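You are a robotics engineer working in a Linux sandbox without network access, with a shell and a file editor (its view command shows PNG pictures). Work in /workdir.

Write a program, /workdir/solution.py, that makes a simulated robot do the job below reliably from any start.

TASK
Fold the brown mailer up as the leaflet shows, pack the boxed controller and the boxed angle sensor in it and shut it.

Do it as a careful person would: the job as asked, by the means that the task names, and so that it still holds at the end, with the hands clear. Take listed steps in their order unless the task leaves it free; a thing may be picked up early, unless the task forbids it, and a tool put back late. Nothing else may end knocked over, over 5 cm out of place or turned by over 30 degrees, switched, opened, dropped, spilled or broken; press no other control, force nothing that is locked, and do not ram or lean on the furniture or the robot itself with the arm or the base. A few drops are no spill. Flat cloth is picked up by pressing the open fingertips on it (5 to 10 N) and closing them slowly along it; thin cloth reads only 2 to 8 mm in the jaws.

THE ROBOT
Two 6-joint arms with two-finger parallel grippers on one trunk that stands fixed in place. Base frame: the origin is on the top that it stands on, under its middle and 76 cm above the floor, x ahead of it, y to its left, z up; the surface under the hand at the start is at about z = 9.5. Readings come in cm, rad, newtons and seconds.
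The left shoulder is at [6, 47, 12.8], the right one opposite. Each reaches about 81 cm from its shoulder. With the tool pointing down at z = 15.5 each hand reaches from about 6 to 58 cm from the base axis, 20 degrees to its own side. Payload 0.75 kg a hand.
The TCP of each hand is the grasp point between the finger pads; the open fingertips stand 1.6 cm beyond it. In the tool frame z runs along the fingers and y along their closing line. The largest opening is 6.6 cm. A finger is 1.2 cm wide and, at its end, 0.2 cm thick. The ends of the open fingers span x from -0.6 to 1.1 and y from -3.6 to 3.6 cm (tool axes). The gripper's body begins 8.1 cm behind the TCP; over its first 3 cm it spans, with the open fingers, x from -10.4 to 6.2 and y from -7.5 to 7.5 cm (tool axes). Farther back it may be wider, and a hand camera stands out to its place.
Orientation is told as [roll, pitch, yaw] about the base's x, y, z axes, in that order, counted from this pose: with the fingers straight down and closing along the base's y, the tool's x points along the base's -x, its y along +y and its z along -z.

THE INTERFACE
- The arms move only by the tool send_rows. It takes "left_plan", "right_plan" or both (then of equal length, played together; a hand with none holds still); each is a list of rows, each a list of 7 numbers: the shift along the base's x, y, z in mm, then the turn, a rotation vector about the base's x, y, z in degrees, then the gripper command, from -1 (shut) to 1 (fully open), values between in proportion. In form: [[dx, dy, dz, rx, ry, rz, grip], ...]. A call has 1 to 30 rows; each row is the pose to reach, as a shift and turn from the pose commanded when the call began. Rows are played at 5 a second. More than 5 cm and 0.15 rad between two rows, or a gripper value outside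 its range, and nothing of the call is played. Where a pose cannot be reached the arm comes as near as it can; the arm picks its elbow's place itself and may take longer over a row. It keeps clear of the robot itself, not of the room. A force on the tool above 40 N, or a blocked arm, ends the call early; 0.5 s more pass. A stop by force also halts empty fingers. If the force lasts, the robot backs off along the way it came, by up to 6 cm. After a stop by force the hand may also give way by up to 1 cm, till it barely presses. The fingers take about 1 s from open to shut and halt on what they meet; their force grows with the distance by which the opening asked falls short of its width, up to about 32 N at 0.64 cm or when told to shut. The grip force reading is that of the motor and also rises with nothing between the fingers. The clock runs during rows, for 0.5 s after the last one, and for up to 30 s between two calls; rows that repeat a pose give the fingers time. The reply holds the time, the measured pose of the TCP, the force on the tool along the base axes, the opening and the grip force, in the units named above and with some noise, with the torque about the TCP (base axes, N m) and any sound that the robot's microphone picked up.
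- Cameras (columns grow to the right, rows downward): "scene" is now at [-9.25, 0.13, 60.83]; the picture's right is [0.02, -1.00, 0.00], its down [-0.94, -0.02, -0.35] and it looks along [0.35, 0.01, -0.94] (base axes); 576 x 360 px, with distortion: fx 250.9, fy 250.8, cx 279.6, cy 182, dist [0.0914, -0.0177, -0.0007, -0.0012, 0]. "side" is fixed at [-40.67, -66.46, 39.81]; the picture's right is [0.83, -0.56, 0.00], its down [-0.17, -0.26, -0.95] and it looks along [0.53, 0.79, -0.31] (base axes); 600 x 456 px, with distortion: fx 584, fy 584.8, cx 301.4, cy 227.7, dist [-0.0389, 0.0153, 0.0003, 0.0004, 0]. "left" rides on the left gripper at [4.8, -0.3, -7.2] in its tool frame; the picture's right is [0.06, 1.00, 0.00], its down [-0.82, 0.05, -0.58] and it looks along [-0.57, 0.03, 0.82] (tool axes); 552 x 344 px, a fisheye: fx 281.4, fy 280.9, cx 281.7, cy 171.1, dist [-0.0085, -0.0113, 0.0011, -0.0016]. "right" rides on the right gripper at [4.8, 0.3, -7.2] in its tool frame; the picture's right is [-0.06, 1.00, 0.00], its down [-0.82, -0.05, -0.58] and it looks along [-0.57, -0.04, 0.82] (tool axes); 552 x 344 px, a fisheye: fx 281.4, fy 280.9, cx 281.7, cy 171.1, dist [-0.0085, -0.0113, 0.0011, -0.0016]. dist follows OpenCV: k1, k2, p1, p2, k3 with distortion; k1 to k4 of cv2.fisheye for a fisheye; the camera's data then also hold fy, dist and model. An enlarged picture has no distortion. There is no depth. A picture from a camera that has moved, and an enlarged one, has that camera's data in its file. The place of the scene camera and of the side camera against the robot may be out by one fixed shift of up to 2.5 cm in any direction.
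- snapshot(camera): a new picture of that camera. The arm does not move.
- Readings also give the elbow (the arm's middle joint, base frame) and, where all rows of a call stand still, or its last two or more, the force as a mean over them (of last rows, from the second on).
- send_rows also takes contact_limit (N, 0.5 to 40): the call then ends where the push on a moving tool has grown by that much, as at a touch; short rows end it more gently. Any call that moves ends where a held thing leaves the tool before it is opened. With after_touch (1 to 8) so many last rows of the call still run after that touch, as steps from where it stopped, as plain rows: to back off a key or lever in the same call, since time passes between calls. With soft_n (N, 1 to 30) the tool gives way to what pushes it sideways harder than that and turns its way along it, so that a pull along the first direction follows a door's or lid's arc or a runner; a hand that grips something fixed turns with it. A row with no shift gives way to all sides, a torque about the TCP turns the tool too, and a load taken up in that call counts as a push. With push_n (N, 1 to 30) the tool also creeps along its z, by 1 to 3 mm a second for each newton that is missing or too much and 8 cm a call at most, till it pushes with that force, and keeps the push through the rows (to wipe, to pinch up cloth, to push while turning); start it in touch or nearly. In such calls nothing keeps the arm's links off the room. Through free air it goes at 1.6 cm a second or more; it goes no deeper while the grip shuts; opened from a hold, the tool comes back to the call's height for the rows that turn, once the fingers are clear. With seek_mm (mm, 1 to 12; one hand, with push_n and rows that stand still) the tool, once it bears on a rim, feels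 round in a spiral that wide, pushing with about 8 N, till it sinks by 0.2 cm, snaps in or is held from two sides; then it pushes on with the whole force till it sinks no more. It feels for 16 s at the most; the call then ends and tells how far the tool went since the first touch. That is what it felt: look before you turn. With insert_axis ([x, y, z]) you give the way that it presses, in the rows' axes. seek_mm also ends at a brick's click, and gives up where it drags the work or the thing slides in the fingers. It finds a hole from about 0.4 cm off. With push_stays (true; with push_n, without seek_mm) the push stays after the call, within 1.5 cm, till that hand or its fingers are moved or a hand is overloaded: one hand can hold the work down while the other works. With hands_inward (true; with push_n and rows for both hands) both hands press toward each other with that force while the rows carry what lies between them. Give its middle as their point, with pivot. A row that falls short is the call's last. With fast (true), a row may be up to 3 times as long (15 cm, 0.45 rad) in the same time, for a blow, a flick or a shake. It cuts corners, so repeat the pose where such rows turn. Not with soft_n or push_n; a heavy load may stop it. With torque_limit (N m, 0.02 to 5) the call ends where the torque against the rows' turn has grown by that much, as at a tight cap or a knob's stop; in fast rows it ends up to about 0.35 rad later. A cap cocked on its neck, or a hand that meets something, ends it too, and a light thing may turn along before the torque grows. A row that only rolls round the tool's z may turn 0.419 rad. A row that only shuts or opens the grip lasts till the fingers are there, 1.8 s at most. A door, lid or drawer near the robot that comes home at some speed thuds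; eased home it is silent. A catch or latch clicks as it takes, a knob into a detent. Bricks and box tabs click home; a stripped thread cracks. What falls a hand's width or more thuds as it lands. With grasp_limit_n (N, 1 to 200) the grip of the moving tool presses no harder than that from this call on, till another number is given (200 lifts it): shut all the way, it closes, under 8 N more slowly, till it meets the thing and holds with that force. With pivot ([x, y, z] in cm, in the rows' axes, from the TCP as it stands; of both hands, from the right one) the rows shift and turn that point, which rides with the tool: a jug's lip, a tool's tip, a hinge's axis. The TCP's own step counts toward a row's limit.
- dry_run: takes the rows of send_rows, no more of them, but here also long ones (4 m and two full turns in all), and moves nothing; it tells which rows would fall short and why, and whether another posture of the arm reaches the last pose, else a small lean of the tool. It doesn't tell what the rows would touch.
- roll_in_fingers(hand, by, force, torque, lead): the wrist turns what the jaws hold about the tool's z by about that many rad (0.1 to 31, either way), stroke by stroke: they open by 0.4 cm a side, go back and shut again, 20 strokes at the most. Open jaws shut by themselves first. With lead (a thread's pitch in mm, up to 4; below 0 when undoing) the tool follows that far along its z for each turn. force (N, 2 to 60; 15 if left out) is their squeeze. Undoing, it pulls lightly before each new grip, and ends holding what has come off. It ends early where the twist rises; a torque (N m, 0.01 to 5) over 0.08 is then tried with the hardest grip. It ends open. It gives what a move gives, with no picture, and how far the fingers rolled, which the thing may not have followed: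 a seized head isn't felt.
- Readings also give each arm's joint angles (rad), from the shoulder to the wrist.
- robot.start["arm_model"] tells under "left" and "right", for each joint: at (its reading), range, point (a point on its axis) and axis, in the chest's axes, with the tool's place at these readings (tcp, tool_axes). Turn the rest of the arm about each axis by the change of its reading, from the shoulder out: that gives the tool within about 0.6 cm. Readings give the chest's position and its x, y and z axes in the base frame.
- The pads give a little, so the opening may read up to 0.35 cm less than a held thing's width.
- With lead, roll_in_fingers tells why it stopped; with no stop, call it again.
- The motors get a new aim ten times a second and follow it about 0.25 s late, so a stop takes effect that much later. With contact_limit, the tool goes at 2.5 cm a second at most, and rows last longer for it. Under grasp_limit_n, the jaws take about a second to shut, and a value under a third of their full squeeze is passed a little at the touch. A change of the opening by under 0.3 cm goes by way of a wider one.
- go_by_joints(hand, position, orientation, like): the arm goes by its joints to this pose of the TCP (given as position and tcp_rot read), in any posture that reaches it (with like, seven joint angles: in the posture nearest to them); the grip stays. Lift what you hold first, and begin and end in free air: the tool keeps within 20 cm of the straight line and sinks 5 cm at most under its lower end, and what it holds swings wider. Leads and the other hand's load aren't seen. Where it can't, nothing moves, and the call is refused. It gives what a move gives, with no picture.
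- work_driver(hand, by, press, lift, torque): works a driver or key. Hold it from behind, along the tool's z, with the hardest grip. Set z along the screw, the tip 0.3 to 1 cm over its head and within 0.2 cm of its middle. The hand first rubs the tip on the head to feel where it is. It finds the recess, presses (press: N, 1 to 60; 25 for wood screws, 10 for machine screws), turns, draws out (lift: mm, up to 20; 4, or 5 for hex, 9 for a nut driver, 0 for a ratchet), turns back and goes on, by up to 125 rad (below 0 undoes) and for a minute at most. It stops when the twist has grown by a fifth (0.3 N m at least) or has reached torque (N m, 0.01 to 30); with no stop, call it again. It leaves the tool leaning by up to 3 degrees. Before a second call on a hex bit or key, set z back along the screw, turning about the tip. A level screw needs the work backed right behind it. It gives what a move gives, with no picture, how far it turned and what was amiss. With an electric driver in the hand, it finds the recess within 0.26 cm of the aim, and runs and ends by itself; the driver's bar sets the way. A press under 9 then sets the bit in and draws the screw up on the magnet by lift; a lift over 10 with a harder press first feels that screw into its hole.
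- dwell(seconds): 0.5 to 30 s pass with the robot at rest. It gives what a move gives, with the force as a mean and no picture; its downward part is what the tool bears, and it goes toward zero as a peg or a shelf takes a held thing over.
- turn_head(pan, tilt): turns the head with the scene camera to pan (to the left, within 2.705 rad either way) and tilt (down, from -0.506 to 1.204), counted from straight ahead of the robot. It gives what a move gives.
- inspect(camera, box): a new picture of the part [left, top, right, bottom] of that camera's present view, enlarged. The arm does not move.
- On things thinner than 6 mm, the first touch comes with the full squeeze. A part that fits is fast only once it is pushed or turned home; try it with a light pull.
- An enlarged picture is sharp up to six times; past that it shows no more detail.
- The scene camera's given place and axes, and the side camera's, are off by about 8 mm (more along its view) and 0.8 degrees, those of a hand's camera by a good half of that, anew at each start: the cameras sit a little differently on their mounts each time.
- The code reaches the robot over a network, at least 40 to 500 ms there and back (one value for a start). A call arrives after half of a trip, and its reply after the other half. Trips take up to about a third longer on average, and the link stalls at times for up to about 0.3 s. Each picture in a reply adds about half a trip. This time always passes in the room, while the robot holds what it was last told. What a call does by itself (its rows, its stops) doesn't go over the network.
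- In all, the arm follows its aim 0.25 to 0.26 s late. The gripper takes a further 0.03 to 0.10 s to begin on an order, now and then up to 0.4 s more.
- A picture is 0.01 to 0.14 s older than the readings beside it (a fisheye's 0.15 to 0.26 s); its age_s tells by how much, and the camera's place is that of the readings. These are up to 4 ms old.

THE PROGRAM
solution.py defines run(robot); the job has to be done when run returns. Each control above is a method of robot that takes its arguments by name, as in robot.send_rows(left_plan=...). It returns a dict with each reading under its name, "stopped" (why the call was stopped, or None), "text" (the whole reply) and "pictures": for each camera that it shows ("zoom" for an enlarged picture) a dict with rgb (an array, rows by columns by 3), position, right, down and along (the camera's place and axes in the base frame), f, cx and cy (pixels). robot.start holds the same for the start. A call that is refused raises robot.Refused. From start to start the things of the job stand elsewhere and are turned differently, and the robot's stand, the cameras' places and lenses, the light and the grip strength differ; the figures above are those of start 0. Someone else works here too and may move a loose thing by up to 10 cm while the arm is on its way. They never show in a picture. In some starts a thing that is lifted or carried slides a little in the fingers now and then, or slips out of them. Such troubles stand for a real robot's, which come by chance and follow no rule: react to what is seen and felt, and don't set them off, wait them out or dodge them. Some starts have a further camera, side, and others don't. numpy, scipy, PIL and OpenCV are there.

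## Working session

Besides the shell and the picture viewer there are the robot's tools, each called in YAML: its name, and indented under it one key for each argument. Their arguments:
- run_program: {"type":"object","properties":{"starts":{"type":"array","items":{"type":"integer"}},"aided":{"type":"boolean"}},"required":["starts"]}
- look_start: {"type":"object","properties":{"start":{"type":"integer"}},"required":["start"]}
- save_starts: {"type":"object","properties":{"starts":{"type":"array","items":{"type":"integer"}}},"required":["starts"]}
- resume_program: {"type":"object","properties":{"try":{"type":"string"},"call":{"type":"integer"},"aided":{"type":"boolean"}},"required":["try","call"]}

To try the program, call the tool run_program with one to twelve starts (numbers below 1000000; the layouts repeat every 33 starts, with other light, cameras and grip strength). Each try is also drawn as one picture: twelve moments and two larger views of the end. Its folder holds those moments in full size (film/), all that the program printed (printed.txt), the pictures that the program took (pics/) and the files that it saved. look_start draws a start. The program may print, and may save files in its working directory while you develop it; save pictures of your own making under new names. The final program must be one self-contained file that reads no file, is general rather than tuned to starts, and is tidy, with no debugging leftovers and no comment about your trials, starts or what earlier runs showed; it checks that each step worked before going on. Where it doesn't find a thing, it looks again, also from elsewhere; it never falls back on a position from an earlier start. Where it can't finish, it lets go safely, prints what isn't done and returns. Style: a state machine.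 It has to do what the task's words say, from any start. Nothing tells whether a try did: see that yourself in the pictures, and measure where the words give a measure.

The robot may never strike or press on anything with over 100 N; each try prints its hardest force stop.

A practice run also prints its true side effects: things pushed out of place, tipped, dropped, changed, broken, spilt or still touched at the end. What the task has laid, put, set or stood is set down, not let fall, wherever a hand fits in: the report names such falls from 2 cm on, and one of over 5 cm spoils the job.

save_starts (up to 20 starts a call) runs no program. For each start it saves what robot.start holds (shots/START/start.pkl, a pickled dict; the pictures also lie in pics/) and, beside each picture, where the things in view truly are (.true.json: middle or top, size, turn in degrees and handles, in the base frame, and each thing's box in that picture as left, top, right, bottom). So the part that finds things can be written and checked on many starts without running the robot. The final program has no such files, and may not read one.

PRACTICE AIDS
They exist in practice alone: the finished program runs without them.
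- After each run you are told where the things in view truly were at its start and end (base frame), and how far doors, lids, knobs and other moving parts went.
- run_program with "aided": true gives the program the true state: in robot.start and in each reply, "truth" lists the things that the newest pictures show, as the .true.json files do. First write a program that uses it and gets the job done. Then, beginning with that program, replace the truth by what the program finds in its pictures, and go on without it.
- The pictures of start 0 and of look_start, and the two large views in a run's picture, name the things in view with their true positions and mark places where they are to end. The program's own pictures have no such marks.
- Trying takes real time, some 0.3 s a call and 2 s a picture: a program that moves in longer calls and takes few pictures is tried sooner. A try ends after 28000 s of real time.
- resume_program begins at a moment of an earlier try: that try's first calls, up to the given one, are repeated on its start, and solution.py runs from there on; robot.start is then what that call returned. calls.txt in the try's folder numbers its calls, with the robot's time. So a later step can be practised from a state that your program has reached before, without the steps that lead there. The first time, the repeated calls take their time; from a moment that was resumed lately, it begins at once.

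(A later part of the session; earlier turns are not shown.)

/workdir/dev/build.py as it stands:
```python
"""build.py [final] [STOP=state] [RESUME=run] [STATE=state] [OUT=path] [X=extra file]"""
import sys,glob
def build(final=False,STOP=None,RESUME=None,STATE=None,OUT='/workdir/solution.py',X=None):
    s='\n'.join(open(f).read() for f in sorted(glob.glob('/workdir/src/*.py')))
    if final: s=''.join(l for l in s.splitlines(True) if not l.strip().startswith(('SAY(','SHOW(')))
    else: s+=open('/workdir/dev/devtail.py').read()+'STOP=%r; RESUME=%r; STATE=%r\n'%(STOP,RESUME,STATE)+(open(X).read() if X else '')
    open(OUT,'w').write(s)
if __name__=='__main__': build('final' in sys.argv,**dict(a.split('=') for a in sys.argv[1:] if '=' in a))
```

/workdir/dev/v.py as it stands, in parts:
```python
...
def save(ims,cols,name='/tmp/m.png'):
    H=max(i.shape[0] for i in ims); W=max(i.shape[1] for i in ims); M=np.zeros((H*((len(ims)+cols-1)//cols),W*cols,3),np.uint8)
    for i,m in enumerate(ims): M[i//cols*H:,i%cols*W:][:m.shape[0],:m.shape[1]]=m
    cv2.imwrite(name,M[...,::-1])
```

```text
truly, parts that move: red motor switch turns from -12 (shut) to 12 (open) degrees: 12 at the start, 12 to 12 on the way, 12 at the end; brown mailer left lid wing turns from 90 (shut) to 0 (open) degrees: 0 at the start, 0 to 172 on the way, 93.5 at the end; brown mailer lid turns from 90 (shut) to 0 (open) degrees: -0 at the start, -1.4 to 91.5 on the way, 91.4 at the end; brown mailer tuck flap turns from 90 (shut) to 0 (open) degrees: -0 at the start, -2.9 to 104.1 on the way, 88 at the end; brown mailer left back ear turns from 90 (shut) to 0 (open) degrees: 0 at the start, -49.1 to 155.7 on the way, 89.4 at the end; brown mailer back wall turns from 90 (shut) to 0 (open) degrees: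 -0 at the start, -0.1 to 157.3 on the way, 91.2 at the end; brown mailer left inner wall turns from 90 (shut) to 0 (open) degrees: -0 at the start, -0 to 101.7 on the way, 96.7 at the end; brown mailer left wall top turns from 90 (shut) to 0 (open) degrees: -0 at the start, -0.6 to 95.9 on the way, 82.6 at the end

start 207: the program ran to its end; ended at 715 s after 359 calls; force stops 0; side effects: none; picture: runs/095_start207/film.png
truly, at the start (base frame, cm): brown mailer middle [3.3, 15.7, 0.1], turned -115.0 degrees; boxed controller middle [17.9, -17.1, 1.4], turned -106.0 degrees; brown mailer inside top [3.7, 15.5, 0.3], turned -115.0 degrees; boxed angle sensor middle [9.5, -14.8, 1.4], turned -106.0 degrees; red battery lead middle [34.3, -5.0, 12.0]; red crocodile clip middle [40.9, -7.8, 20.3], turned -85.0 degrees; lead battery middle [44.3, -8.1, 14.9], turned -85.0 degrees; red motor switch middle [28.8, -21.0, 11.8], turned to 12.0 degrees (shut -12.0, open 12.0); black switch box middle [28.8, -21.0, 10.5], turned -90.0 degrees; brown mailer tuck flap middle [24.5, 5.8, 0.1], turned to -0.0 degrees (shut 90.0, open 0.0); black battery lead middle [40.1, -22.7, 13.5]; grey usb cable middle [49.0, -1.1, 4.1]; brown mailer lid middle [17.7, 8.9, 0.1], turned to -0.0 degrees (shut 90.0, open 0.0); brown mailer right lid wing middle [13.7, 0.3, 0.1], turned to 0.0 degrees (shut 90.0, open 0.0); grey usb plug middle [47.6, -19.5, 11.7], turned 75.0 degrees; mailer leaflet middle [50.1, 33.6, 13.3], turned -88.0 degrees
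truly, at the end (base frame, cm): brown mailer middle [13.5, 16.3, 0.1], turned 170.0 degrees; boxed controller middle [10.2, 16.4, 1.3], turned -94.0 degrees; brown mailer inside top [13.4, 15.9, 0.3], turned 170.0 degrees; boxed angle sensor middle [16.5, 15.5, 1.2], turned -101.0 degrees; red motor switch middle [28.8, -21.0, 11.8], turned to 12.0 degrees (shut -12.0, open 12.0); black switch box middle [28.8, -21.0, 10.5], turned -90.0 degrees; grey spares tray middle [13.9, -16.0, 0.5], turned -106.0 degrees; brown mailer front wall middle [14.4, 21.3, 3.2], turned to 86.6 degrees (shut 90.0, open 0.0); brown mailer lid middle [13.5, 16.3, 6.2], turned to 91.5 degrees (shut 90.0, open 0.0); brown mailer tuck flap middle [14.4, 20.9, 3.1], turned to 88.1 degrees (shut 90.0, open 0.0); brown mailer left wall top middle [21.3, 14.9, 6.4], turned to 83.1 degrees (shut 90.0, open 0.0); red battery lead middle [34.3, -5.0, 12.0]; brown mailer left front ear middle [21.8, 17.7, 3.2], turned to 89.4 degrees (shut 90.0, open 0.0); brown mailer right wall top middle [5.7, 17.7, 6.4], turned to 89.4 degrees (shut 90.0, open 0.0); brown mailer left lid wing middle [20.5, 14.9, 3.9], turned to 91.3 degrees (shut 90.0, open 0.0); red supply lead middle [30.0, -35.0, 10.1]
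truly, parts that move: red motor switch turns from -12 (shut) to 12 (open) degrees: 12 at the start, 12 to 12 on the way, 12 at the end; brown mailer tuck flap turns from 90 (shut) to 0 (open) degrees: -0 at the start, -2.9 to 105.1 on the way, 88.1 at the end; brown mailer lid turns from 90 (shut) to 0 (open) degrees: -0 at the start, -1.9 to 91.5 on the way, 91.5 at the end; brown mailer right lid wing turns from 90 (shut) to 0 (open) degrees: 0 at the start, 0 to 172 on the way, 93.4 at the end; brown mailer right back ear turns from 90 (shut) to 0 (open) degrees: 0 at the start, -52.6 to 169.2 on the way, 89.4 at the end; brown mailer back wall turns from 90 (shut) to 0 (open) degrees: -0 at the start, -0 to 158.7 on the way, 91.2 at the end; brown mailer left lid wing turns from 90 (shut) to 0 (open) degrees: 0 at the start, 0 to 172 on the way, 91.3 at the end; brown mailer left inner wall turns from 90 (shut) to 0 (open) degrees: -0 at the start, -0 to 110.3 on the way, 96.2 at the end

start 208: the program ran to its end; ended at 744 s after 365 calls; force stops 0; side effects: none; picture: runs/095_start208/film.png
truly, at the start (base frame, cm): brown mailer middle [4.6, 16.1, 0.1], turned -112.0 degrees; boxed controller middle [12.2, -30.9, 1.4], turned -172.0 degrees; brown mailer inside top [5.0, 16.0, 0.3], turned -112.0 degrees; boxed angle sensor middle [11.0, -22.2, 1.4], turned -172.0 degrees; red crocodile clip middle [35.9, -7.8, 20.3], turned -85.0 degrees; black battery lead middle [35.1, -22.7, 13.5]; lead battery middle [39.3, -8.1, 14.9], turned -85.0 degrees; red motor switch middle [23.8, -21.0, 11.8], turned to 12.0 degrees (shut -12.0, open 12.0); red battery lead middle [29.3, -5.0, 12.0]; grey usb plug middle [42.6, -19.5,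 11.7], turned 75.0 degrees; black switch box middle [23.8, -21.0, 10.5], turned -90.0 degrees; loose-ended white wire middle [35.4, -27.4, 12.0]; yellow lamp wire middle [44.4, -21.8, 13.5]; blue controller board middle [41.9, -24.5, 14.4], turned 57.0 degrees; thin red wire middle [37.2, -27.9, 11.8]; short white wire middle [39.5, -29.8, 12.5]
truly, at the end (base frame, cm): brown mailer middle [13.9, 16.2, 0.1], turned 166.0 degrees; boxed controller middle [10.9, 16.3, 1.3], turned 79.0 degrees; brown mailer inside top [13.8, 15.9, 0.3], turned 166.0 degrees; boxed angle sensor middle [16.8, 14.8, 1.2], turned 75.0 degrees; red motor switch middle [23.8, -21.0, 11.8], turned to 12.0 degrees (shut -12.0, open 12.0); black switch box middle [23.8, -21.0, 10.5], turned -90.0 degrees; red battery lead middle [29.3, -5.0, 12.0]; red crocodile clip middle [35.9, -7.8, 20.3], turned -85.0 degrees; black battery lead middle [35.1, -22.7, 13.5]; brown mailer front wall middle [15.1, 21.1, 3.2], turned to 86.8 degrees (shut 90.0, open 0.0); brown mailer lid middle [13.9, 16.2, 6.2], turned to 91.4 degrees (shut 90.0, open 0.0); brown mailer tuck flap middle [15.0, 20.8, 3.1], turned to 88.1 degrees (shut 90.0, open 0.0); red supply lead middle [25.0, -35.0, 10.1]; brown mailer left wall top middle [21.6, 14.3, 6.4], turned to 84.1 degrees (shut 90.0, open 0.0); grey spares tray middle [11.6, -26.7, 0.5], turned -172.0 degrees; brown mailer right wall top middle [6.2, 18.2, 6.4], turned to 94.4 degrees (shut 90.0, open 0.0)
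truly, parts that move: red motor switch turns from -12 (shut) to 12 (open) degrees: 12 at the start, 12 to 12 on the way, 12 at the end; brown mailer tuck flap turns from 90 (shut) to 0 (open) degrees: -0 at the start, -2.5 to 103.8 on the way, 88.1 at the end; brown mailer left inner wall turns from 90 (shut) to 0 (open) degrees: -0 at the start, -0 to 109.9 on the way, 95.2 at the end; brown mailer left back ear turns from 90 (shut) to 0 (open) degrees: 0 at the start, -47.8 to 154.4 on the way, 89.4 at the end; brown mailer left wall top turns from 90 (shut) to 0 (open) degrees: -0 at the start, -0.5 to 96.2 on the way, 84.1 at the end; yellow pointer turns from 0 (shut) to 140 (open) degrees: 97 at the start, 97 to 97 on the way, 97 at the end; brown mailer left outer wall turns from 90 (shut) to 0 (open) degrees: -0 at the start, -0.2 to 91.2 on the way, 89.6 at the end; brown mailer back wall turns from 90 (shut) to 0 (open) degrees: -0 at the start, -0.1 to 157.2 on the way, 91.2 at the end

start 209: the program ran to its end; ended at 870 s after 361 calls; force stops 0; side effects: none; picture: runs/095_start209/film.png
truly, at the start (base frame, cm): brown mailer middle [8.5, 23.3, 0.1], turned -108.0 degrees; boxed controller middle [13.6, -16.5, 1.4], turned -96.0 degrees; brown mailer inside top [8.9, 23.2, 0.3], turned -108.0 degrees; boxed angle sensor middle [5.0, -15.5, 1.4], turned -96.0 degrees; black sensor wire middle [46.6, -41.9, 15.7]; white sensor cable middle [36.1, -39.7, 11.2]; yellow motor wire middle [43.8, -37.4, 12.4]; white motor wire middle [43.4, -36.7, 12.9]; long rod middle [46.8, -42.4, 32.3], turned to 97.0 degrees (shut 0.0, open 97.0); motor rig middle [45.3, -26.4, 20.3], turned -90.0 degrees; black test lead middle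 [31.9, -34.3, 11.1]; wire-frame motor driver middle [42.6, -31.3, 11.4], turned -90.0 degrees; black crocodile clip middle [36.7, -29.5, 12.6], turned -90.0 degrees; black crocodile clip middle [39.6, -27.1, 13.3], turned -90.0 degrees; yellow pointer middle [38.7, -24.0, 14.1], turned to 97.0 degrees (shut 0.0, open 140.0); grey mouse cable middle [50.4, -54.7, 0.5]
truly, at the end (base frame, cm): brown mailer middle [14.4, 15.9, 0.1], turned 169.0 degrees; boxed controller middle [11.4, 15.9, 1.3], turned -97.0 degrees; brown mailer inside top [14.3, 15.5, 0.3], turned 169.0 degrees; boxed angle sensor middle [17.4, 14.9, 1.2], turned -103.0 degrees; red motor switch middle [28.8, -11.0, 11.8], turned to 12.0 degrees (shut -12.0, open 12.0); black switch box middle [28.8, -11.0, 10.5], turned -90.0 degrees; red supply lead middle [30.0, -25.0, 10.1]; grey spares tray middle [9.5, -16.0, 0.5], turned -96.0 degrees; brown mailer front wall middle [15.4, 21.1, 3.2], turned to 83.0 degrees (shut 90.0, open 0.0); brown mailer lid middle [14.4, 15.9, 6.2], turned to 91.5 degrees (shut 90.0, open 0.0); brown mailer tuck flap middle [15.3, 20.5, 3.1], turned to 87.9 degrees (shut 90.0, open 0.0); brown mailer left wall top middle [22.1, 14.3, 6.4], turned to 79.4 degrees (shut 90.0, open 0.0); brown mailer left front ear middle [22.8, 17.4, 3.3], turned to 89.4 degrees (shut 90.0, open 0.0); brown mailer right wall top middle [6.6, 17.5, 6.4], turned to 90.1 degrees (shut 90.0, open 0.0); yellow pointer middle [38.7, -24.0, 14.1], turned to 97.0 degrees (shut 0.0, open 140.0); brown mailer left lid wing middle [21.2, 14.4, 3.9], turned to 94.3 degrees (shut 90.0, open 0.0)
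truly, parts that move: long rod turns from 0 (shut) to 97 (open) degrees: 97 at the start, 97 to 97 on the way, 97 at the end; yellow pointer turns from 0 (shut) to 140 (open) degrees: 97 at the start, 97 to 97 on the way, 97 at the end; red motor switch turns from -12 (shut) to 12 (open) degrees: 12 at the start, 12 to 12 on the way, 12 at the end; brown mailer left back ear turns from 90 (shut) to 0 (open) degrees: 0 at the start, -60.1 to 162 on the way, 89.4 at the end; brown mailer left outer wall turns from 90 (shut) to 0 (open) degrees: -0 at the start, -0 to 91.3 on the way, 89.6 at the end; brown mailer left lid wing turns from 90 (shut) to 0 (open) degrees: 0 at the start, 0 to 172 on the way, 94.3 at the end; brown mailer left wall top turns from 90 (shut) to 0 (open) degrees: -0 at the start, -0.5 to 100.7 on the way, 79.4 at the end; brown mailer back wall turns from 90 (shut) to 0 (open) degrees: -0 at the start, -0.1 to 160 on the way, 91.2 at the end

start 210: the program ran to its end; ended at 775 s after 376 calls; force stops 0; side effects: none; picture: runs/095_start210/film.png
truly, at the start (base frame, cm): brown mailer middle [6.8, 26.4, 0.1], turned -91.0 degrees; boxed controller middle [0.8, -16.8, 1.4], turned 58.0 degrees; brown mailer inside top [7.2, 26.4, 0.3], turned -91.0 degrees; boxed angle sensor middle [8.1, -21.4, 1.4], turned 58.0 degrees; black test lead middle [26.9, -39.3, 11.1]; black crocodile clip middle [31.7, -34.5, 12.6], turned -90.0 degrees; white sensor cable middle [31.1, -44.7, 11.2]; white motor wire middle [38.4, -41.7, 12.9]; black crocodile clip middle [34.6, -32.1, 13.3], turned -90.0 degrees; yellow motor wire middle [38.8, -42.4, 12.4]; wire-frame motor driver middle [37.6, -36.3, 11.4], turned -90.0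 degrees; yellow pointer middle [33.7, -29.0, 14.1], turned to 97.0 degrees (shut 0.0, open 140.0); black sensor wire middle [41.6, -46.9, 15.7]; red supply lead middle [25.0, -30.0, 10.1]; motor rig middle [40.3, -31.4, 20.3], turned -90.0 degrees; tyre dial middle [34.0, -28.7, 11.9], turned -90.0 degrees
truly, at the end (base frame, cm): brown mailer middle [13.6, 15.5, 0.1], turned 168.0 degrees; boxed controller middle [10.5, 16.0, 1.3], turned -98.0 degrees; brown mailer inside top [13.5, 15.1, 0.3], turned 168.0 degrees; boxed angle sensor middle [16.5, 14.4, 1.2], turned -101.0 degrees; red motor switch middle [23.8, -16.0, 11.8], turned to 12.0 degrees (shut -12.0, open 12.0); black switch box middle [23.8, -16.0, 10.5], turned -90.0 degrees; red supply lead middle [25.0, -30.0, 10.1]; black battery lead middle [35.1, -17.7, 13.5]; loose-ended white wire middle [35.4, -22.4, 12.0]; yellow pointer middle [33.7, -29.0, 14.1], turned to 97.0 degrees (shut 0.0, open 140.0); brown mailer front wall middle [14.6, 20.6, 3.2], turned to 84.5 degrees (shut 90.0, open 0.0); brown mailer tuck flap middle [14.5, 20.1, 3.1], turned to 87.3 degrees (shut 90.0, open 0.0); brown mailer lid middle [13.5, 15.4, 6.2], turned to 92.1 degrees (shut 90.0, open 0.0); red battery lead middle [29.3, 0.0, 12.0]; grey spares tray middle [4.4, -18.7, 0.5], turned 58.0 degrees; brown mailer left wall top middle [21.3, 13.9, 6.4], turned to 86.7 degrees (shut 90.0, open 0.0)
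truly, parts that move: yellow pointer turns from 0 (shut) to 140 (open) degrees: 97 at the start, 97 to 97 on the way, 97 at the end; red motor switch turns from -12 (shut) to 12 (open) degrees: 12 at the start, 12 to 12 on the way, 12 at the end; brown mailer back wall turns from 90 (shut) to 0 (open) degrees: -0 at the start, -0.1 to 160.2 on the way, 90.5 at the end; brown mailer lid turns from 90 (shut) to 0 (open) degrees: -0 at the start, -2.5 to 92.2 on the way, 92.1 at the end; brown mailer left back ear turns from 90 (shut) to 0 (open) degrees: 0 at the start, -59.3 to 166.2 on the way, 89.4 at the end; brown mailer left lid wing turns from 90 (shut) to 0 (open) degrees: 0 at the start, 0 to 172 on the way, 93.5 at the end; brown mailer left outer wall turns from 90 (shut) to 0 (open) degrees: -0 at the start, -0.2 to 92.2 on the way, 89.6 at the end; brown mailer front wall turns from 90 (shut) to 0 (open) degrees: 0 at the start, 0 to 100.4 on the way, 84.5 at the end
pick: the fingers came down on the boxed angle sensor

start 211: the program ran to its end; ended at 764 s after 357 calls; force stops 0; side effects: none; picture: runs/095_start211/film.png
truly, at the start (base frame, cm): brown mailer middle [3.3, 18.7, 0.1], turned -83.0 degrees; boxed controller middle [1.1, -24.3, 1.4], turned 152.0 degrees; brown mailer inside top [3.7, 18.7, 0.3], turned -83.0 degrees; boxed angle sensor middle [5.2, -16.6, 1.4], turned 152.0 degrees; black test lead middle [26.9, -39.3, 11.1]; white sensor cable middle [31.1, -44.7, 11.2]; black crocodile clip middle [31.7, -34.5, 12.6], turned -90.0 degrees; white motor wire middle [38.4, -41.7, 12.9]; black crocodile clip middle [34.6, -32.1, 13.3], turned -90.0 degrees; yellow motor wire middle [38.8, -42.4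, 12.4]; wire-frame motor driver middle [37.6, -36.3, 11.4], turned -90.0 degrees; yellow pointer middle [33.7, -29.0, 14.1], turned to 97.0 degrees (shut 0.0, open 140.0); black sensor wire middle [41.6, -46.9, 15.7]; motor rig middle [40.3, -31.4, 20.3], turned -90.0 degrees; red supply lead middle [25.0, -30.0, 10.1]; tyre dial middle [34.0, -28.7, 11.9], turned -90.0 degrees
truly, at the end (base frame, cm): brown mailer middle [13.9, 15.4, 0.1], turned 168.0 degrees; boxed controller middle [10.6, 15.4, 1.3], turned 79.0 degrees; brown mailer inside top [13.8, 15.0, 0.3], turned 168.0 degrees; boxed angle sensor middle [16.7, 14.2, 1.2], turned 78.0 degrees; red motor switch middle [23.8, -16.0, 11.8], turned to 12.0 degrees (shut -12.0, open 12.0); black switch box middle [23.8, -16.0, 10.5], turned -90.0 degrees; red supply lead middle [25.0, -30.0, 10.1]; black battery lead middle [35.1, -17.7, 13.5]; yellow pointer middle [33.7, -29.0, 14.1], turned to 97.0 degrees (shut 0.0, open 140.0); loose-ended white wire middle [35.4, -22.4, 12.0]; brown mailer front wall middle [15.0, 20.5, 3.2], turned to 84.4 degrees (shut 90.0, open 0.0); brown mailer tuck flap middle [14.9, 20.0, 3.1], turned to 87.3 degrees (shut 90.0, open 0.0); brown mailer lid middle [13.9, 15.4, 6.2], turned to 92.1 degrees (shut 90.0, open 0.0); brown mailer left wall top middle [21.6, 13.7, 6.4], turned to 88.1 degrees (shut 90.0, open 0.0); red battery lead middle [29.3, 0.0, 12.0]; red crocodile clip middle [35.9, -2.8, 20.3], turned -85.0 degrees
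truly, parts that move: yellow pointer turns from 0 (shut) to 140 (open) degrees: 97 at the start, 97 to 97 on the way, 97 at the end; red motor switch turns from -12 (shut) to 12 (open) degrees: 12 at the start, 12 to 12 on the way, 12 at the end; brown mailer left lid wing turns from 90 (shut) to 0 (open) degrees: 0 at the start, 0 to 172 on the way, 93.5 at the end; brown mailer back wall turns from 90 (shut) to 0 (open) degrees: -0 at the start, -0 to 157.3 on the way, 90.5 at the end; brown mailer left back ear turns from 90 (shut) to 0 (open) degrees: 0 at the start, -49.1 to 159.1 on the way, 89.4 at the end; brown mailer left outer wall turns from 90 (shut) to 0 (open) degrees: -0 at the start, -0.1 to 91.5 on the way, 89.6 at the end; brown mailer left wall top turns from 90 (shut) to 0 (open) degrees: -0 at the start, -0.5 to 98.1 on the way, 88.1 at the end; brown mailer lid turns from 90 (shut) to 0 (open) degrees: -0 at the start, -1.8 to 92.1 on the way, 92.1 at the end
```

```bash
cd /workdir && for d in runs/095_start*; do echo "$d: $(cat $d/printed.txt | head -5 | cut -c1-200)"; done; ls runs/095_start210 runs/095_start210/film | head -40; cat dev/mont.py; python3 dev/build.py final OUT=/tmp/final_check.py && cmp /tmp/final_check.py solution.py && echo "solution.py is the final build"
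```

```text
runs/095_start200: 
runs/095_start201: 
runs/095_start202: 
runs/095_start203: 
runs/095_start204: 
runs/095_start205: 
runs/095_start206: 
runs/095_start207: 
runs/095_start208: 
runs/095_start209: 
runs/095_start210: pick: the fingers came down on the boxed angle sensor
runs/095_start211: 
runs/095_start210:
calls.txt
film
film.png
pics
printed.txt
solution.py

runs/095_start210/film:
00_0s.png
01_37s.png
02_60s.png
03_106s.png
04_151s.png
05_214s.png
06_272s.png
07_380s.png
08_508s.png
09_609s.png
10_671s.png
11_775s.png
import sys,glob
from PIL import Image, ImageDraw
def mont(files,cols,out,w=None):
    ims=[Image.open(f).convert('RGB') for f in files]
    if w: ims=[m.resize((w,int(m.size[1]*w/m.size[0])),Image.LANCZOS) for m in ims]
    W=max(m.size[0] for m in ims);H=max(m.size[1] for m in ims)
    M=Image.new('RGB',(W*cols,H*((len(ims)+cols-1)//cols)))
    for i,m in enumerate(ims):
        ImageDraw.Draw(m).text((3,3),files[i].split('/')[-1],fill=(255,0,0))
        M.paste(m,((i%cols)*W,(i//cols)*H))
    M.save(out)
if __name__=='__main__':
    mont(sys.argv[3:],int(sys.argv[1]),'/tmp/m.png',int(sys.argv[2]) or None)
solution.py is the final build
```

View /workdir/runs/095_start210/film.png

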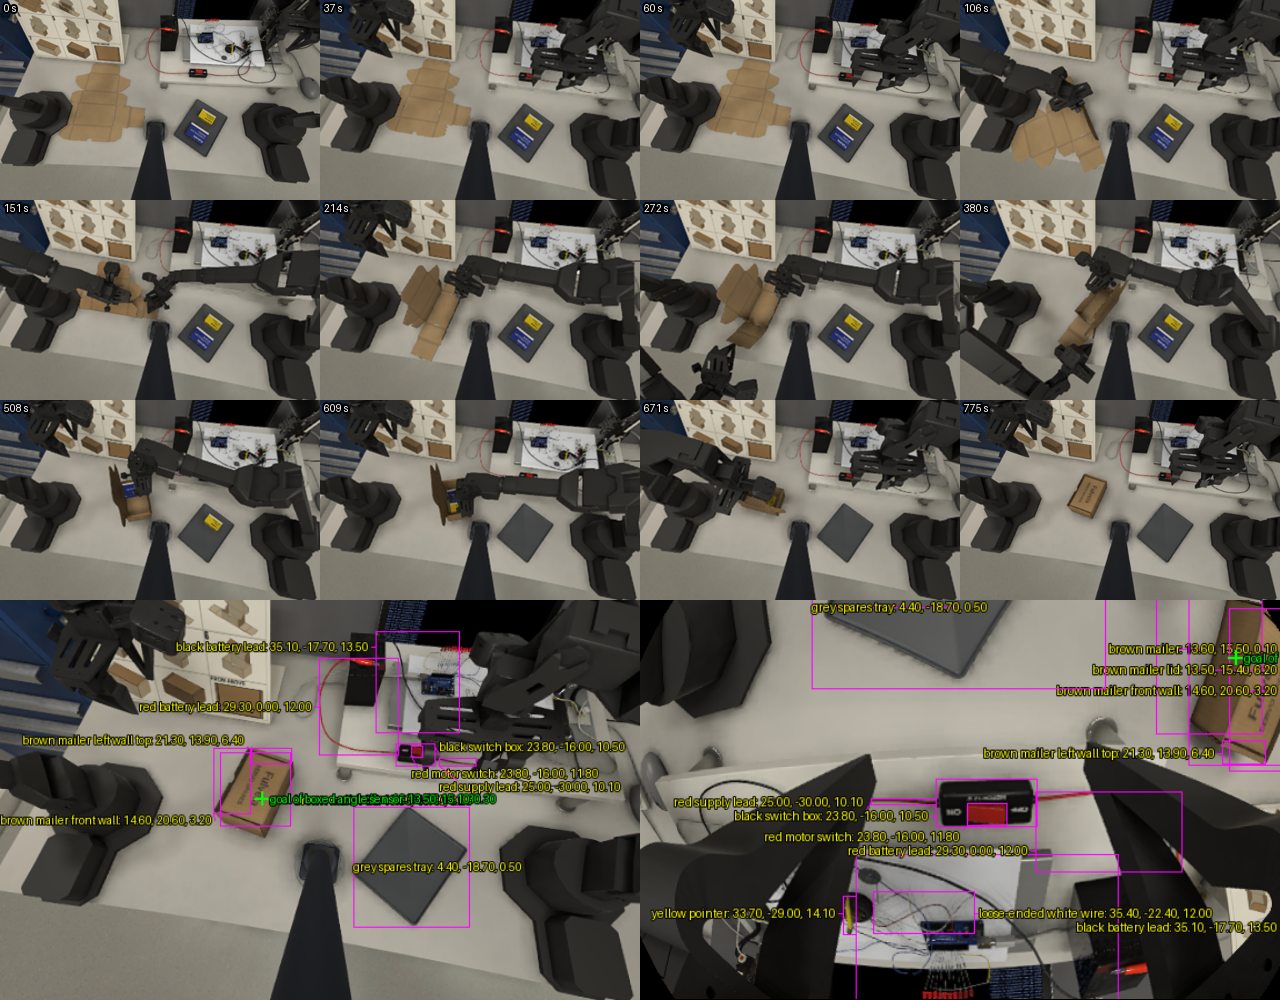

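```bash
cd /workdir && python3 - <<'EOF'
import glob
from PIL import Image, ImageDraw
M=Image.new('RGB',(4*300,3*260))
for i,d in enumerate(sorted(glob.glob('runs/095_start*'))):
    f=sorted(glob.glob(d+'/film/*.png'))[-1]
    im=Image.open(f).convert('RGB'); w,h=im.size
    c=im.crop((int(w*.26),int(h*.24),int(w*.58),int(h*.68))).resize((300,260),Image.LANCZOS)
    ImageDraw.Draw(c).text((3,3),d[-3:],fill=(255,0,0))
    M.paste(c,((i%4)*300,(i//4)*260))
M.save('/tmp/ends.png')
EOF
sed -n '255,300p' runs/095_start210/calls.txt | cut -c1-170; ls runs/095_start210/pics | grep png | tail -50 | tr '\n' ' '
```

```text
255 542.1 s send_rows
256 542.2 s inspect
257 542.8 s inspect
258 544.8 s snapshot
259 547.1 s send_rows
260 552.2 s send_rows
261 553.5 s send_rows
262 553.5 s snapshot
263 554.0 s dry_run
264 555.8 s send_rows
265 557.7 s send_rows
266 558.5 s send_rows
267 559.4 s go_by_joints
268 560.2 s send_rows
269 561.2 s send_rows
270 562.9 s send_rows
271 563.9 s send_rows
272 564.8 s go_by_joints
273 565.6 s send_rows
274 571.0 s send_rows
275 571.1 s inspect
276 572.5 s send_rows
277 573.5 s send_rows
278 573.6 s inspect
279 574.2 s inspect
280 576.2 s snapshot
281 578.6 s send_rows
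282 583.8 s send_rows
283 585.3 s send_rows
284 585.4 s snapshot
285 585.8 s dry_run
286 587.7 s send_rows
287 589.5 s send_rows
288 591.8 s send_rows
289 593.6 s send_rows
290 594.8 s send_rows
291 601.5 s send_rows
292 603.6 s send_rows
293 603.7 s inspect
294 604.3 s snapshot
295 605.6 s send_rows
296 609.0 s send_rows
297 610.6 s send_rows
298 612.6 s send_rows
299 613.7 s send_rows
300 616.3 s send_rows
177_zoom.png 181_zoom.png 191_zoom.png 194_zoom.png 200_zoom.png 207_left.png 208_zoom.png 214_left.png 215_zoom.png 225_left.png 226_zoom.png 249_zoom.png 252_zoom.png 262_zoom.png 263_scene.png 267_right.png 277_zoom.png 278_right.png 285_zoom.png 286_zoom.png 290_zoom.png 298_zoom.png 299_zoom.png 300_scene.png 304_right.png 317_zoom.png 321_zoom.png 322_zoom.png 323_scene.png 327_right.png 336_zoom.png 337_right.png 345_zoom.png 346_zoom.png 347_zoom.png 350_zoom.png 355_zoom.png 356_scene.png 357_zoom.png 366_right.png 367_zoom.png 374_zoom.png 383_right.png 384_zoom.png 390_zoom.png 396_zoom.png 399_zoom.png 407_zoom.png 420_right.png 421_zoom.png 
```

View /tmp/ends.png

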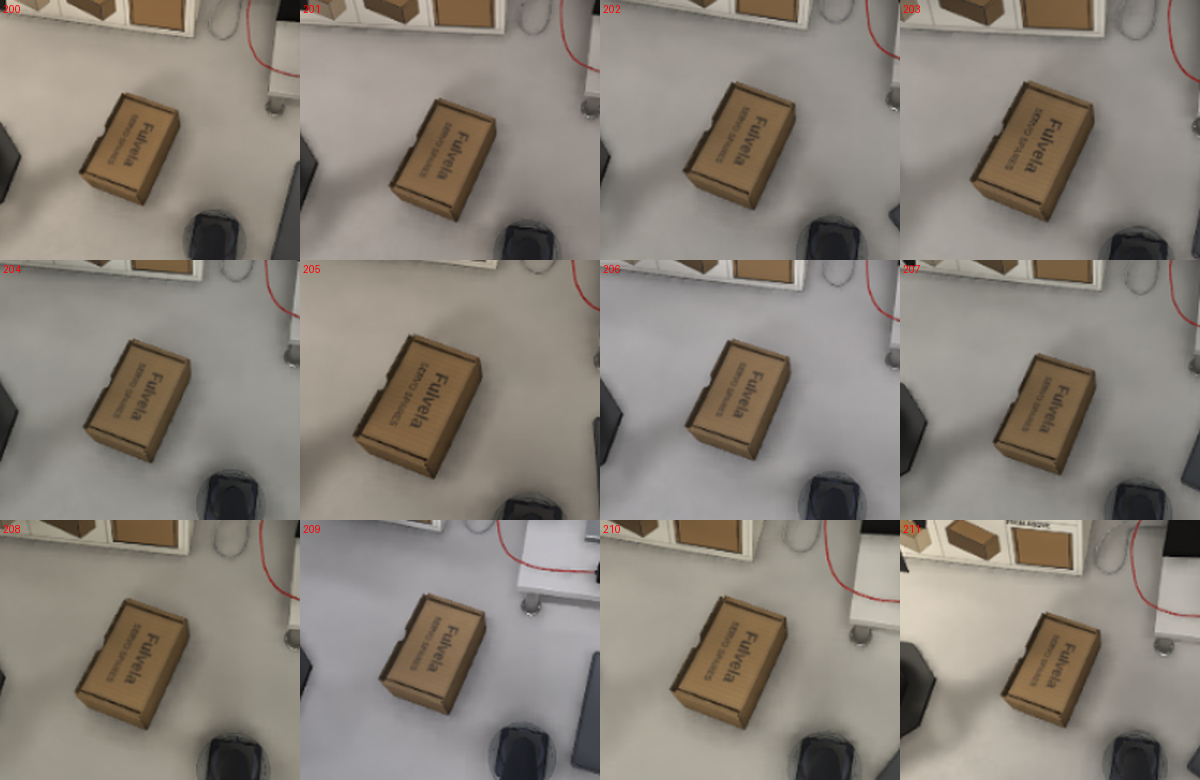

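```bash
cd /workdir && P=runs/095_start210/pics; python3 dev/mont.py 2 552 $P/300_scene.png $P/323_scene.png $P/304_right.png $P/327_right.png
```

```text
(no output)
```

View /tmp/m.png

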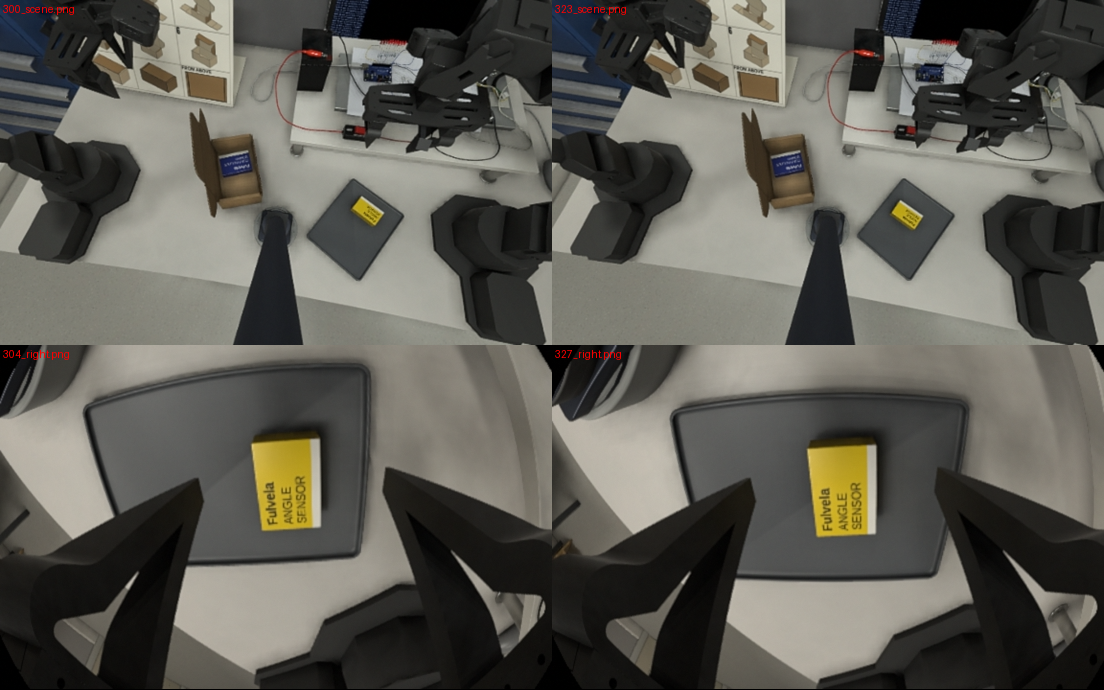

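run_program:
  starts: [212,213,214,215,216,217,218,219,220,221,222]
  aided: false

```text
start 212: the program ran to its end; ended at 803 s after 357 calls; force stops 0; side effects: none; picture: runs/096_start212/film.png
truly, at the start (base frame, cm): brown mailer middle [3.6, 21.0, 0.1], turned -82.0 degrees; boxed controller middle [15.9, -22.3, 1.4], turned -25.0 degrees; brown mailer inside top [4.0, 21.0, 0.3], turned -82.0 degrees; boxed angle sensor middle [12.2, -30.2, 1.4], turned -25.0 degrees; red crocodile clip middle [40.9, -7.8, 20.3], turned -85.0 degrees; red battery lead middle [34.3, -5.0, 12.0]; lead battery middle [44.3, -8.1, 14.9], turned -85.0 degrees; mailer leaflet middle [48.5, 32.4, 13.3], turned -95.0 degrees; red motor switch middle [28.8, -21.0, 11.8], turned to 12.0 degrees (shut -12.0, open 12.0); black battery lead middle [40.1, -22.7, 13.5]; black switch box middle [28.8, -21.0, 10.5], turned -90.0 degrees; grey usb plug middle [47.6, -19.5, 11.7], turned 75.0 degrees; yellow lamp wire middle [49.4, -21.8, 13.5]; grey usb cable middle [49.0, -1.1, 4.1]; loose-ended white wire middle [40.4, -27.4, 12.0]; blue controller board middle [46.9, -24.5, 14.4], turned 57.0 degrees
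truly, at the end (base frame, cm): brown mailer middle [13.9, 15.0, 0.1], turned 169.0 degrees; boxed controller middle [10.5, 15.6, 1.3], turned -93.0 degrees; brown mailer inside top [13.8, 14.6, 0.3], turned 169.0 degrees; boxed angle sensor middle [16.9, 13.9, 1.2], turned -100.0 degrees; red motor switch middle [28.8, -21.0, 11.8], turned to 12.0 degrees (shut -12.0, open 12.0); black switch box middle [28.8, -21.0, 10.5], turned -90.0 degrees; brown mailer front wall middle [14.9, 20.2, 3.2], turned to 82.9 degrees (shut 90.0, open 0.0); grey spares tray middle [14.1, -26.1, 0.5], turned -25.0 degrees; brown mailer tuck flap middle [14.8, 19.6, 3.1], turned to 88.0 degrees (shut 90.0, open 0.0); brown mailer lid middle [13.9, 15.0, 6.2], turned to 91.5 degrees (shut 90.0, open 0.0); brown mailer left wall top middle [21.7, 13.5, 6.4], turned to 85.5 degrees (shut 90.0, open 0.0); red battery lead middle [34.3, -5.0, 12.0]; brown mailer left front ear middle [22.3, 16.6, 3.3], turned to 89.4 degrees (shut 90.0, open 0.0); brown mailer right wall top middle [6.1, 16.6, 6.4], turned to 89.1 degrees (shut 90.0, open 0.0); red supply lead middle [30.0, -35.0, 10.1]; brown mailer left lid wing middle [20.8, 13.6, 3.9], turned to 93.8 degrees (shut 90.0, open 0.0)
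truly, parts that move: red motor switch turns from -12 (shut) to 12 (open) degrees: 12 at the start, 12 to 12 on the way, 12 at the end; brown mailer tuck flap turns from 90 (shut) to 0 (open) degrees: -0 at the start, -3.8 to 103.5 on the way, 88 at the end; brown mailer left lid wing turns from 90 (shut) to 0 (open) degrees: 0 at the start, 0 to 172 on the way, 93.8 at the end; brown mailer lid turns from 90 (shut) to 0 (open) degrees: -0 at the start, -2 to 91.5 on the way, 91.5 at the end; brown mailer left back ear turns from 90 (shut) to 0 (open) degrees: 0 at the start, -52.7 to 159.4 on the way, 89.4 at the end; brown mailer back wall turns from 90 (shut) to 0 (open) degrees: -0 at the start, -0 to 158.3 on the way, 91.2 at the end; brown mailer left outer wall turns from 90 (shut) to 0 (open) degrees: -0 at the start, -0 to 91.6 on the way, 89.6 at the end; brown mailer left wall top turns from 90 (shut) to 0 (open) degrees: -0 at the start, -0.5 to 100.1 on the way, 85.5 at the end

start 213: the program ran to its end; ended at 880 s after 354 calls; force stops 0; side effects: none; picture: runs/096_start213/film.png
truly, at the start (base frame, cm): brown mailer middle [5.7, 24.4, 0.1], turned -67.0 degrees; boxed controller middle [9.8, -17.3, 1.4], turned 30.0 degrees; brown mailer inside top [6.0, 24.6, 0.3], turned -67.0 degrees; boxed angle sensor middle [14.2, -24.8, 1.4], turned 30.0 degrees; black test lead middle [26.9, -39.3, 11.1]; white sensor cable middle [31.1, -44.7, 11.2]; black crocodile clip middle [31.7, -34.5, 12.6], turned -90.0 degrees; white motor wire middle [38.4, -41.7, 12.9]; black crocodile clip middle [34.6, -32.1, 13.3], turned -90.0 degrees; yellow motor wire middle [38.8, -42.4, 12.4]; wire-frame motor driver middle [37.6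, -36.3, 11.4], turned -90.0 degrees; yellow pointer middle [33.7, -29.0, 14.1], turned to 97.0 degrees (shut 0.0, open 140.0); black sensor wire middle [41.6, -46.9, 15.7]; motor rig middle [40.3, -31.4, 20.3], turned -90.0 degrees; red supply lead middle [25.0, -30.0, 10.1]; tyre dial middle [34.0, -28.7, 11.9], turned -90.0 degrees
truly, at the end (base frame, cm): brown mailer middle [14.2, 15.9, 0.1], turned 169.0 degrees; boxed controller middle [10.8, 16.0, 1.3], turned -96.0 degrees; brown mailer inside top [14.1, 15.5, 0.3], turned 169.0 degrees; boxed angle sensor middle [16.9, 14.8, 1.2], turned -101.0 degrees; red motor switch middle [23.8, -16.0, 11.8], turned to 12.0 degrees (shut -12.0, open 12.0); black switch box middle [23.8, -16.0, 10.5], turned -90.0 degrees; red supply lead middle [25.0, -30.0, 10.1]; black battery lead middle [35.1, -17.7, 13.5]; grey spares tray middle [11.9, -20.9, 0.5], turned 30.0 degrees; yellow pointer middle [33.7, -29.0, 14.1], turned to 97.0 degrees (shut 0.0, open 140.0); loose-ended white wire middle [35.4, -22.4, 12.0]; brown mailer front wall middle [15.2, 20.9, 3.2], turned to 84.3 degrees (shut 90.0, open 0.0); brown mailer lid middle [14.2, 15.9, 6.2], turned to 91.5 degrees (shut 90.0, open 0.0); brown mailer tuck flap middle [15.1, 20.4, 3.1], turned to 88.0 degrees (shut 90.0, open 0.0); brown mailer left wall top middle [22.0, 14.3, 6.4], turned to 86.0 degrees (shut 90.0, open 0.0); red battery lead middle [29.3, 0.0, 12.0]
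truly, parts that move: yellow pointer turns from 0 (shut) to 140 (open) degrees: 97 at the start, 97 to 97 on the way, 97 at the end; red motor switch turns from -12 (shut) to 12 (open) degrees: 12 at the start, 12 to 12 on the way, 12 at the end; brown mailer lid turns from 90 (shut) to 0 (open) degrees: -0 at the start, -2.1 to 91.5 on the way, 91.5 at the end; brown mailer back wall turns from 90 (shut) to 0 (open) degrees: -0 at the start, -0 to 159.1 on the way, 91.1 at the end; brown mailer left back ear turns from 90 (shut) to 0 (open) degrees: 0 at the start, -57.5 to 156.2 on the way, 89.4 at the end; brown mailer left outer wall turns from 90 (shut) to 0 (open) degrees: -0 at the start, -0.3 to 91.4 on the way, 89.6 at the end; brown mailer right back ear turns from 90 (shut) to 0 (open) degrees: 0 at the start, -57.5 to 162.4 on the way, 89.4 at the end; brown mailer front wall turns from 90 (shut) to 0 (open) degrees: 0 at the start, 0 to 103.3 on the way, 84.3 at the end

start 214: the program ran to its end; ended at 739 s after 374 calls; force stops 0; side effects: none; picture: runs/096_start214/film.png
truly, at the start (base frame, cm): brown mailer middle [9.5, 17.4, 0.1], turned -93.0 degrees; boxed controller middle [17.2, -18.3, 1.4], turned -99.0 degrees; brown mailer inside top [9.9, 17.4, 0.3], turned -93.0 degrees; boxed angle sensor middle [8.6, -16.9, 1.4], turned -99.0 degrees; red battery lead middle [34.3, -5.0, 12.0]; red crocodile clip middle [40.9, -7.8, 20.3], turned -85.0 degrees; lead battery middle [44.3, -8.1, 14.9], turned -85.0 degrees; red motor switch middle [28.8, -21.0, 11.8], turned to 12.0 degrees (shut -12.0, open 12.0); black switch box middle [28.8, -21.0, 10.5], turned -90.0 degrees; mailer leaflet middle [49.9,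 31.1, 13.3], turned -88.0 degrees; brown mailer right lid wing middle [24.9, 7.1, 0.1], turned to 0.0 degrees (shut 90.0, open 0.0); black battery lead middle [40.1, -22.7, 13.5]; brown mailer right back ear middle [16.9, 7.0, 0.1], turned to 0.0 degrees (shut 90.0, open 0.0); grey usb cable middle [49.0, -1.1, 4.1]; grey usb plug middle [47.6, -19.5, 11.7], turned 75.0 degrees; brown mailer left lid wing middle [25.8, 26.2, 0.1], turned to 0.0 degrees (shut 90.0, open 0.0)
truly, at the end (base frame, cm): brown mailer middle [13.4, 15.8, 0.1], turned 170.0 degrees; boxed controller middle [10.5, 15.6, 1.3], turned 82.0 degrees; brown mailer inside top [13.3, 15.4, 0.3], turned 170.0 degrees; boxed angle sensor middle [16.5, 14.5, 1.2], turned -100.0 degrees; red motor switch middle [28.8, -21.0, 11.8], turned to 12.0 degrees (shut -12.0, open 12.0); black switch box middle [28.8, -21.0, 10.5], turned -90.0 degrees; grey spares tray middle [13.0, -17.6, 0.5], turned -99.0 degrees; brown mailer front wall middle [14.3, 20.9, 3.2], turned to 84.0 degrees (shut 90.0, open 0.0); brown mailer tuck flap middle [14.2, 20.4, 3.1], turned to 88.1 degrees (shut 90.0, open 0.0); brown mailer lid middle [13.4, 15.8, 6.2], turned to 91.4 degrees (shut 90.0, open 0.0); brown mailer left wall top middle [21.2, 14.3, 6.4], turned to 91.9 degrees (shut 90.0, open 0.0); red battery lead middle [34.3, -5.0, 12.0]; brown mailer left front ear middle [21.8, 17.4, 3.3], turned to 89.4 degrees (shut 90.0, open 0.0); brown mailer right wall top middle [5.6, 17.2, 6.4], turned to 92.7 degrees (shut 90.0, open 0.0); brown mailer left lid wing middle [20.4, 14.4, 3.9], turned to 93.0 degrees (shut 90.0, open 0.0); red supply lead middle [30.0, -35.0, 10.1]
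truly, parts that move: red motor switch turns from -12 (shut) to 12 (open) degrees: 12 at the start, 12 to 12 on the way, 12 at the end; brown mailer right lid wing turns from 90 (shut) to 0 (open) degrees: 0 at the start, 0 to 172 on the way, 91.5 at the end; brown mailer right back ear turns from 90 (shut) to 0 (open) degrees: 0 at the start, -51.5 to 163.8 on the way, 89.4 at the end; brown mailer left lid wing turns from 90 (shut) to 0 (open) degrees: 0 at the start, 0 to 172 on the way, 93 at the end; brown mailer right inner wall turns from 90 (shut) to 0 (open) degrees: -0 at the start, -0 to 109.9 on the way, 86.6 at the end; brown mailer right wall top turns from 90 (shut) to 0 (open) degrees: -0 at the start, -0 to 98.8 on the way, 92.7 at the end; brown mailer right outer wall turns from 90 (shut) to 0 (open) degrees: -0 at the start, -0 to 90.4 on the way, 89.6 at the end; brown mailer left back ear turns from 90 (shut) to 0 (open) degrees: 0 at the start, -51.5 to 158 on the way, 89.4 at the end

start 215: the program ran to its end; ended at 754 s after 362 calls; force stops 0; side effects: none; picture: runs/096_start215/film.png
truly, at the start (base frame, cm): brown mailer middle [15.8, 29.0, 0.1], turned -46.0 degrees; boxed controller middle [14.2, -20.7, 1.4], turned -61.0 degrees; brown mailer inside top [16.1, 29.2, 0.3], turned -46.0 degrees; boxed angle sensor middle [6.5, -24.8, 1.4], turned -61.0 degrees; white motor wire middle [43.4, -46.7, 12.9]; yellow motor wire middle [43.8, -47.4, 12.4]; black sensor wire middle [46.6, -51.9, 15.7]; white sensor cable middle [36.1, -49.7, 11.2]; motor rig middle [45.3, -36.4, 20.3], turned -90.0 degrees; black crocodile clip middle [36.7, -39.5, 12.6], turned -90.0 degrees; wire-frame motor driver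 middle [42.6, -41.3, 11.4], turned -90.0 degrees; black crocodile clip middle [39.6, -37.1, 13.3], turned -90.0 degrees; black test lead middle [31.9, -44.3, 11.1]; yellow pointer middle [38.7, -34.0, 14.1], turned to 97.0 degrees (shut 0.0, open 140.0); long rod middle [46.8, -52.4, 32.3], turned to 97.0 degrees (shut 0.0, open 97.0); tyre dial middle [39.0, -33.7, 11.9], turned -90.0 degrees
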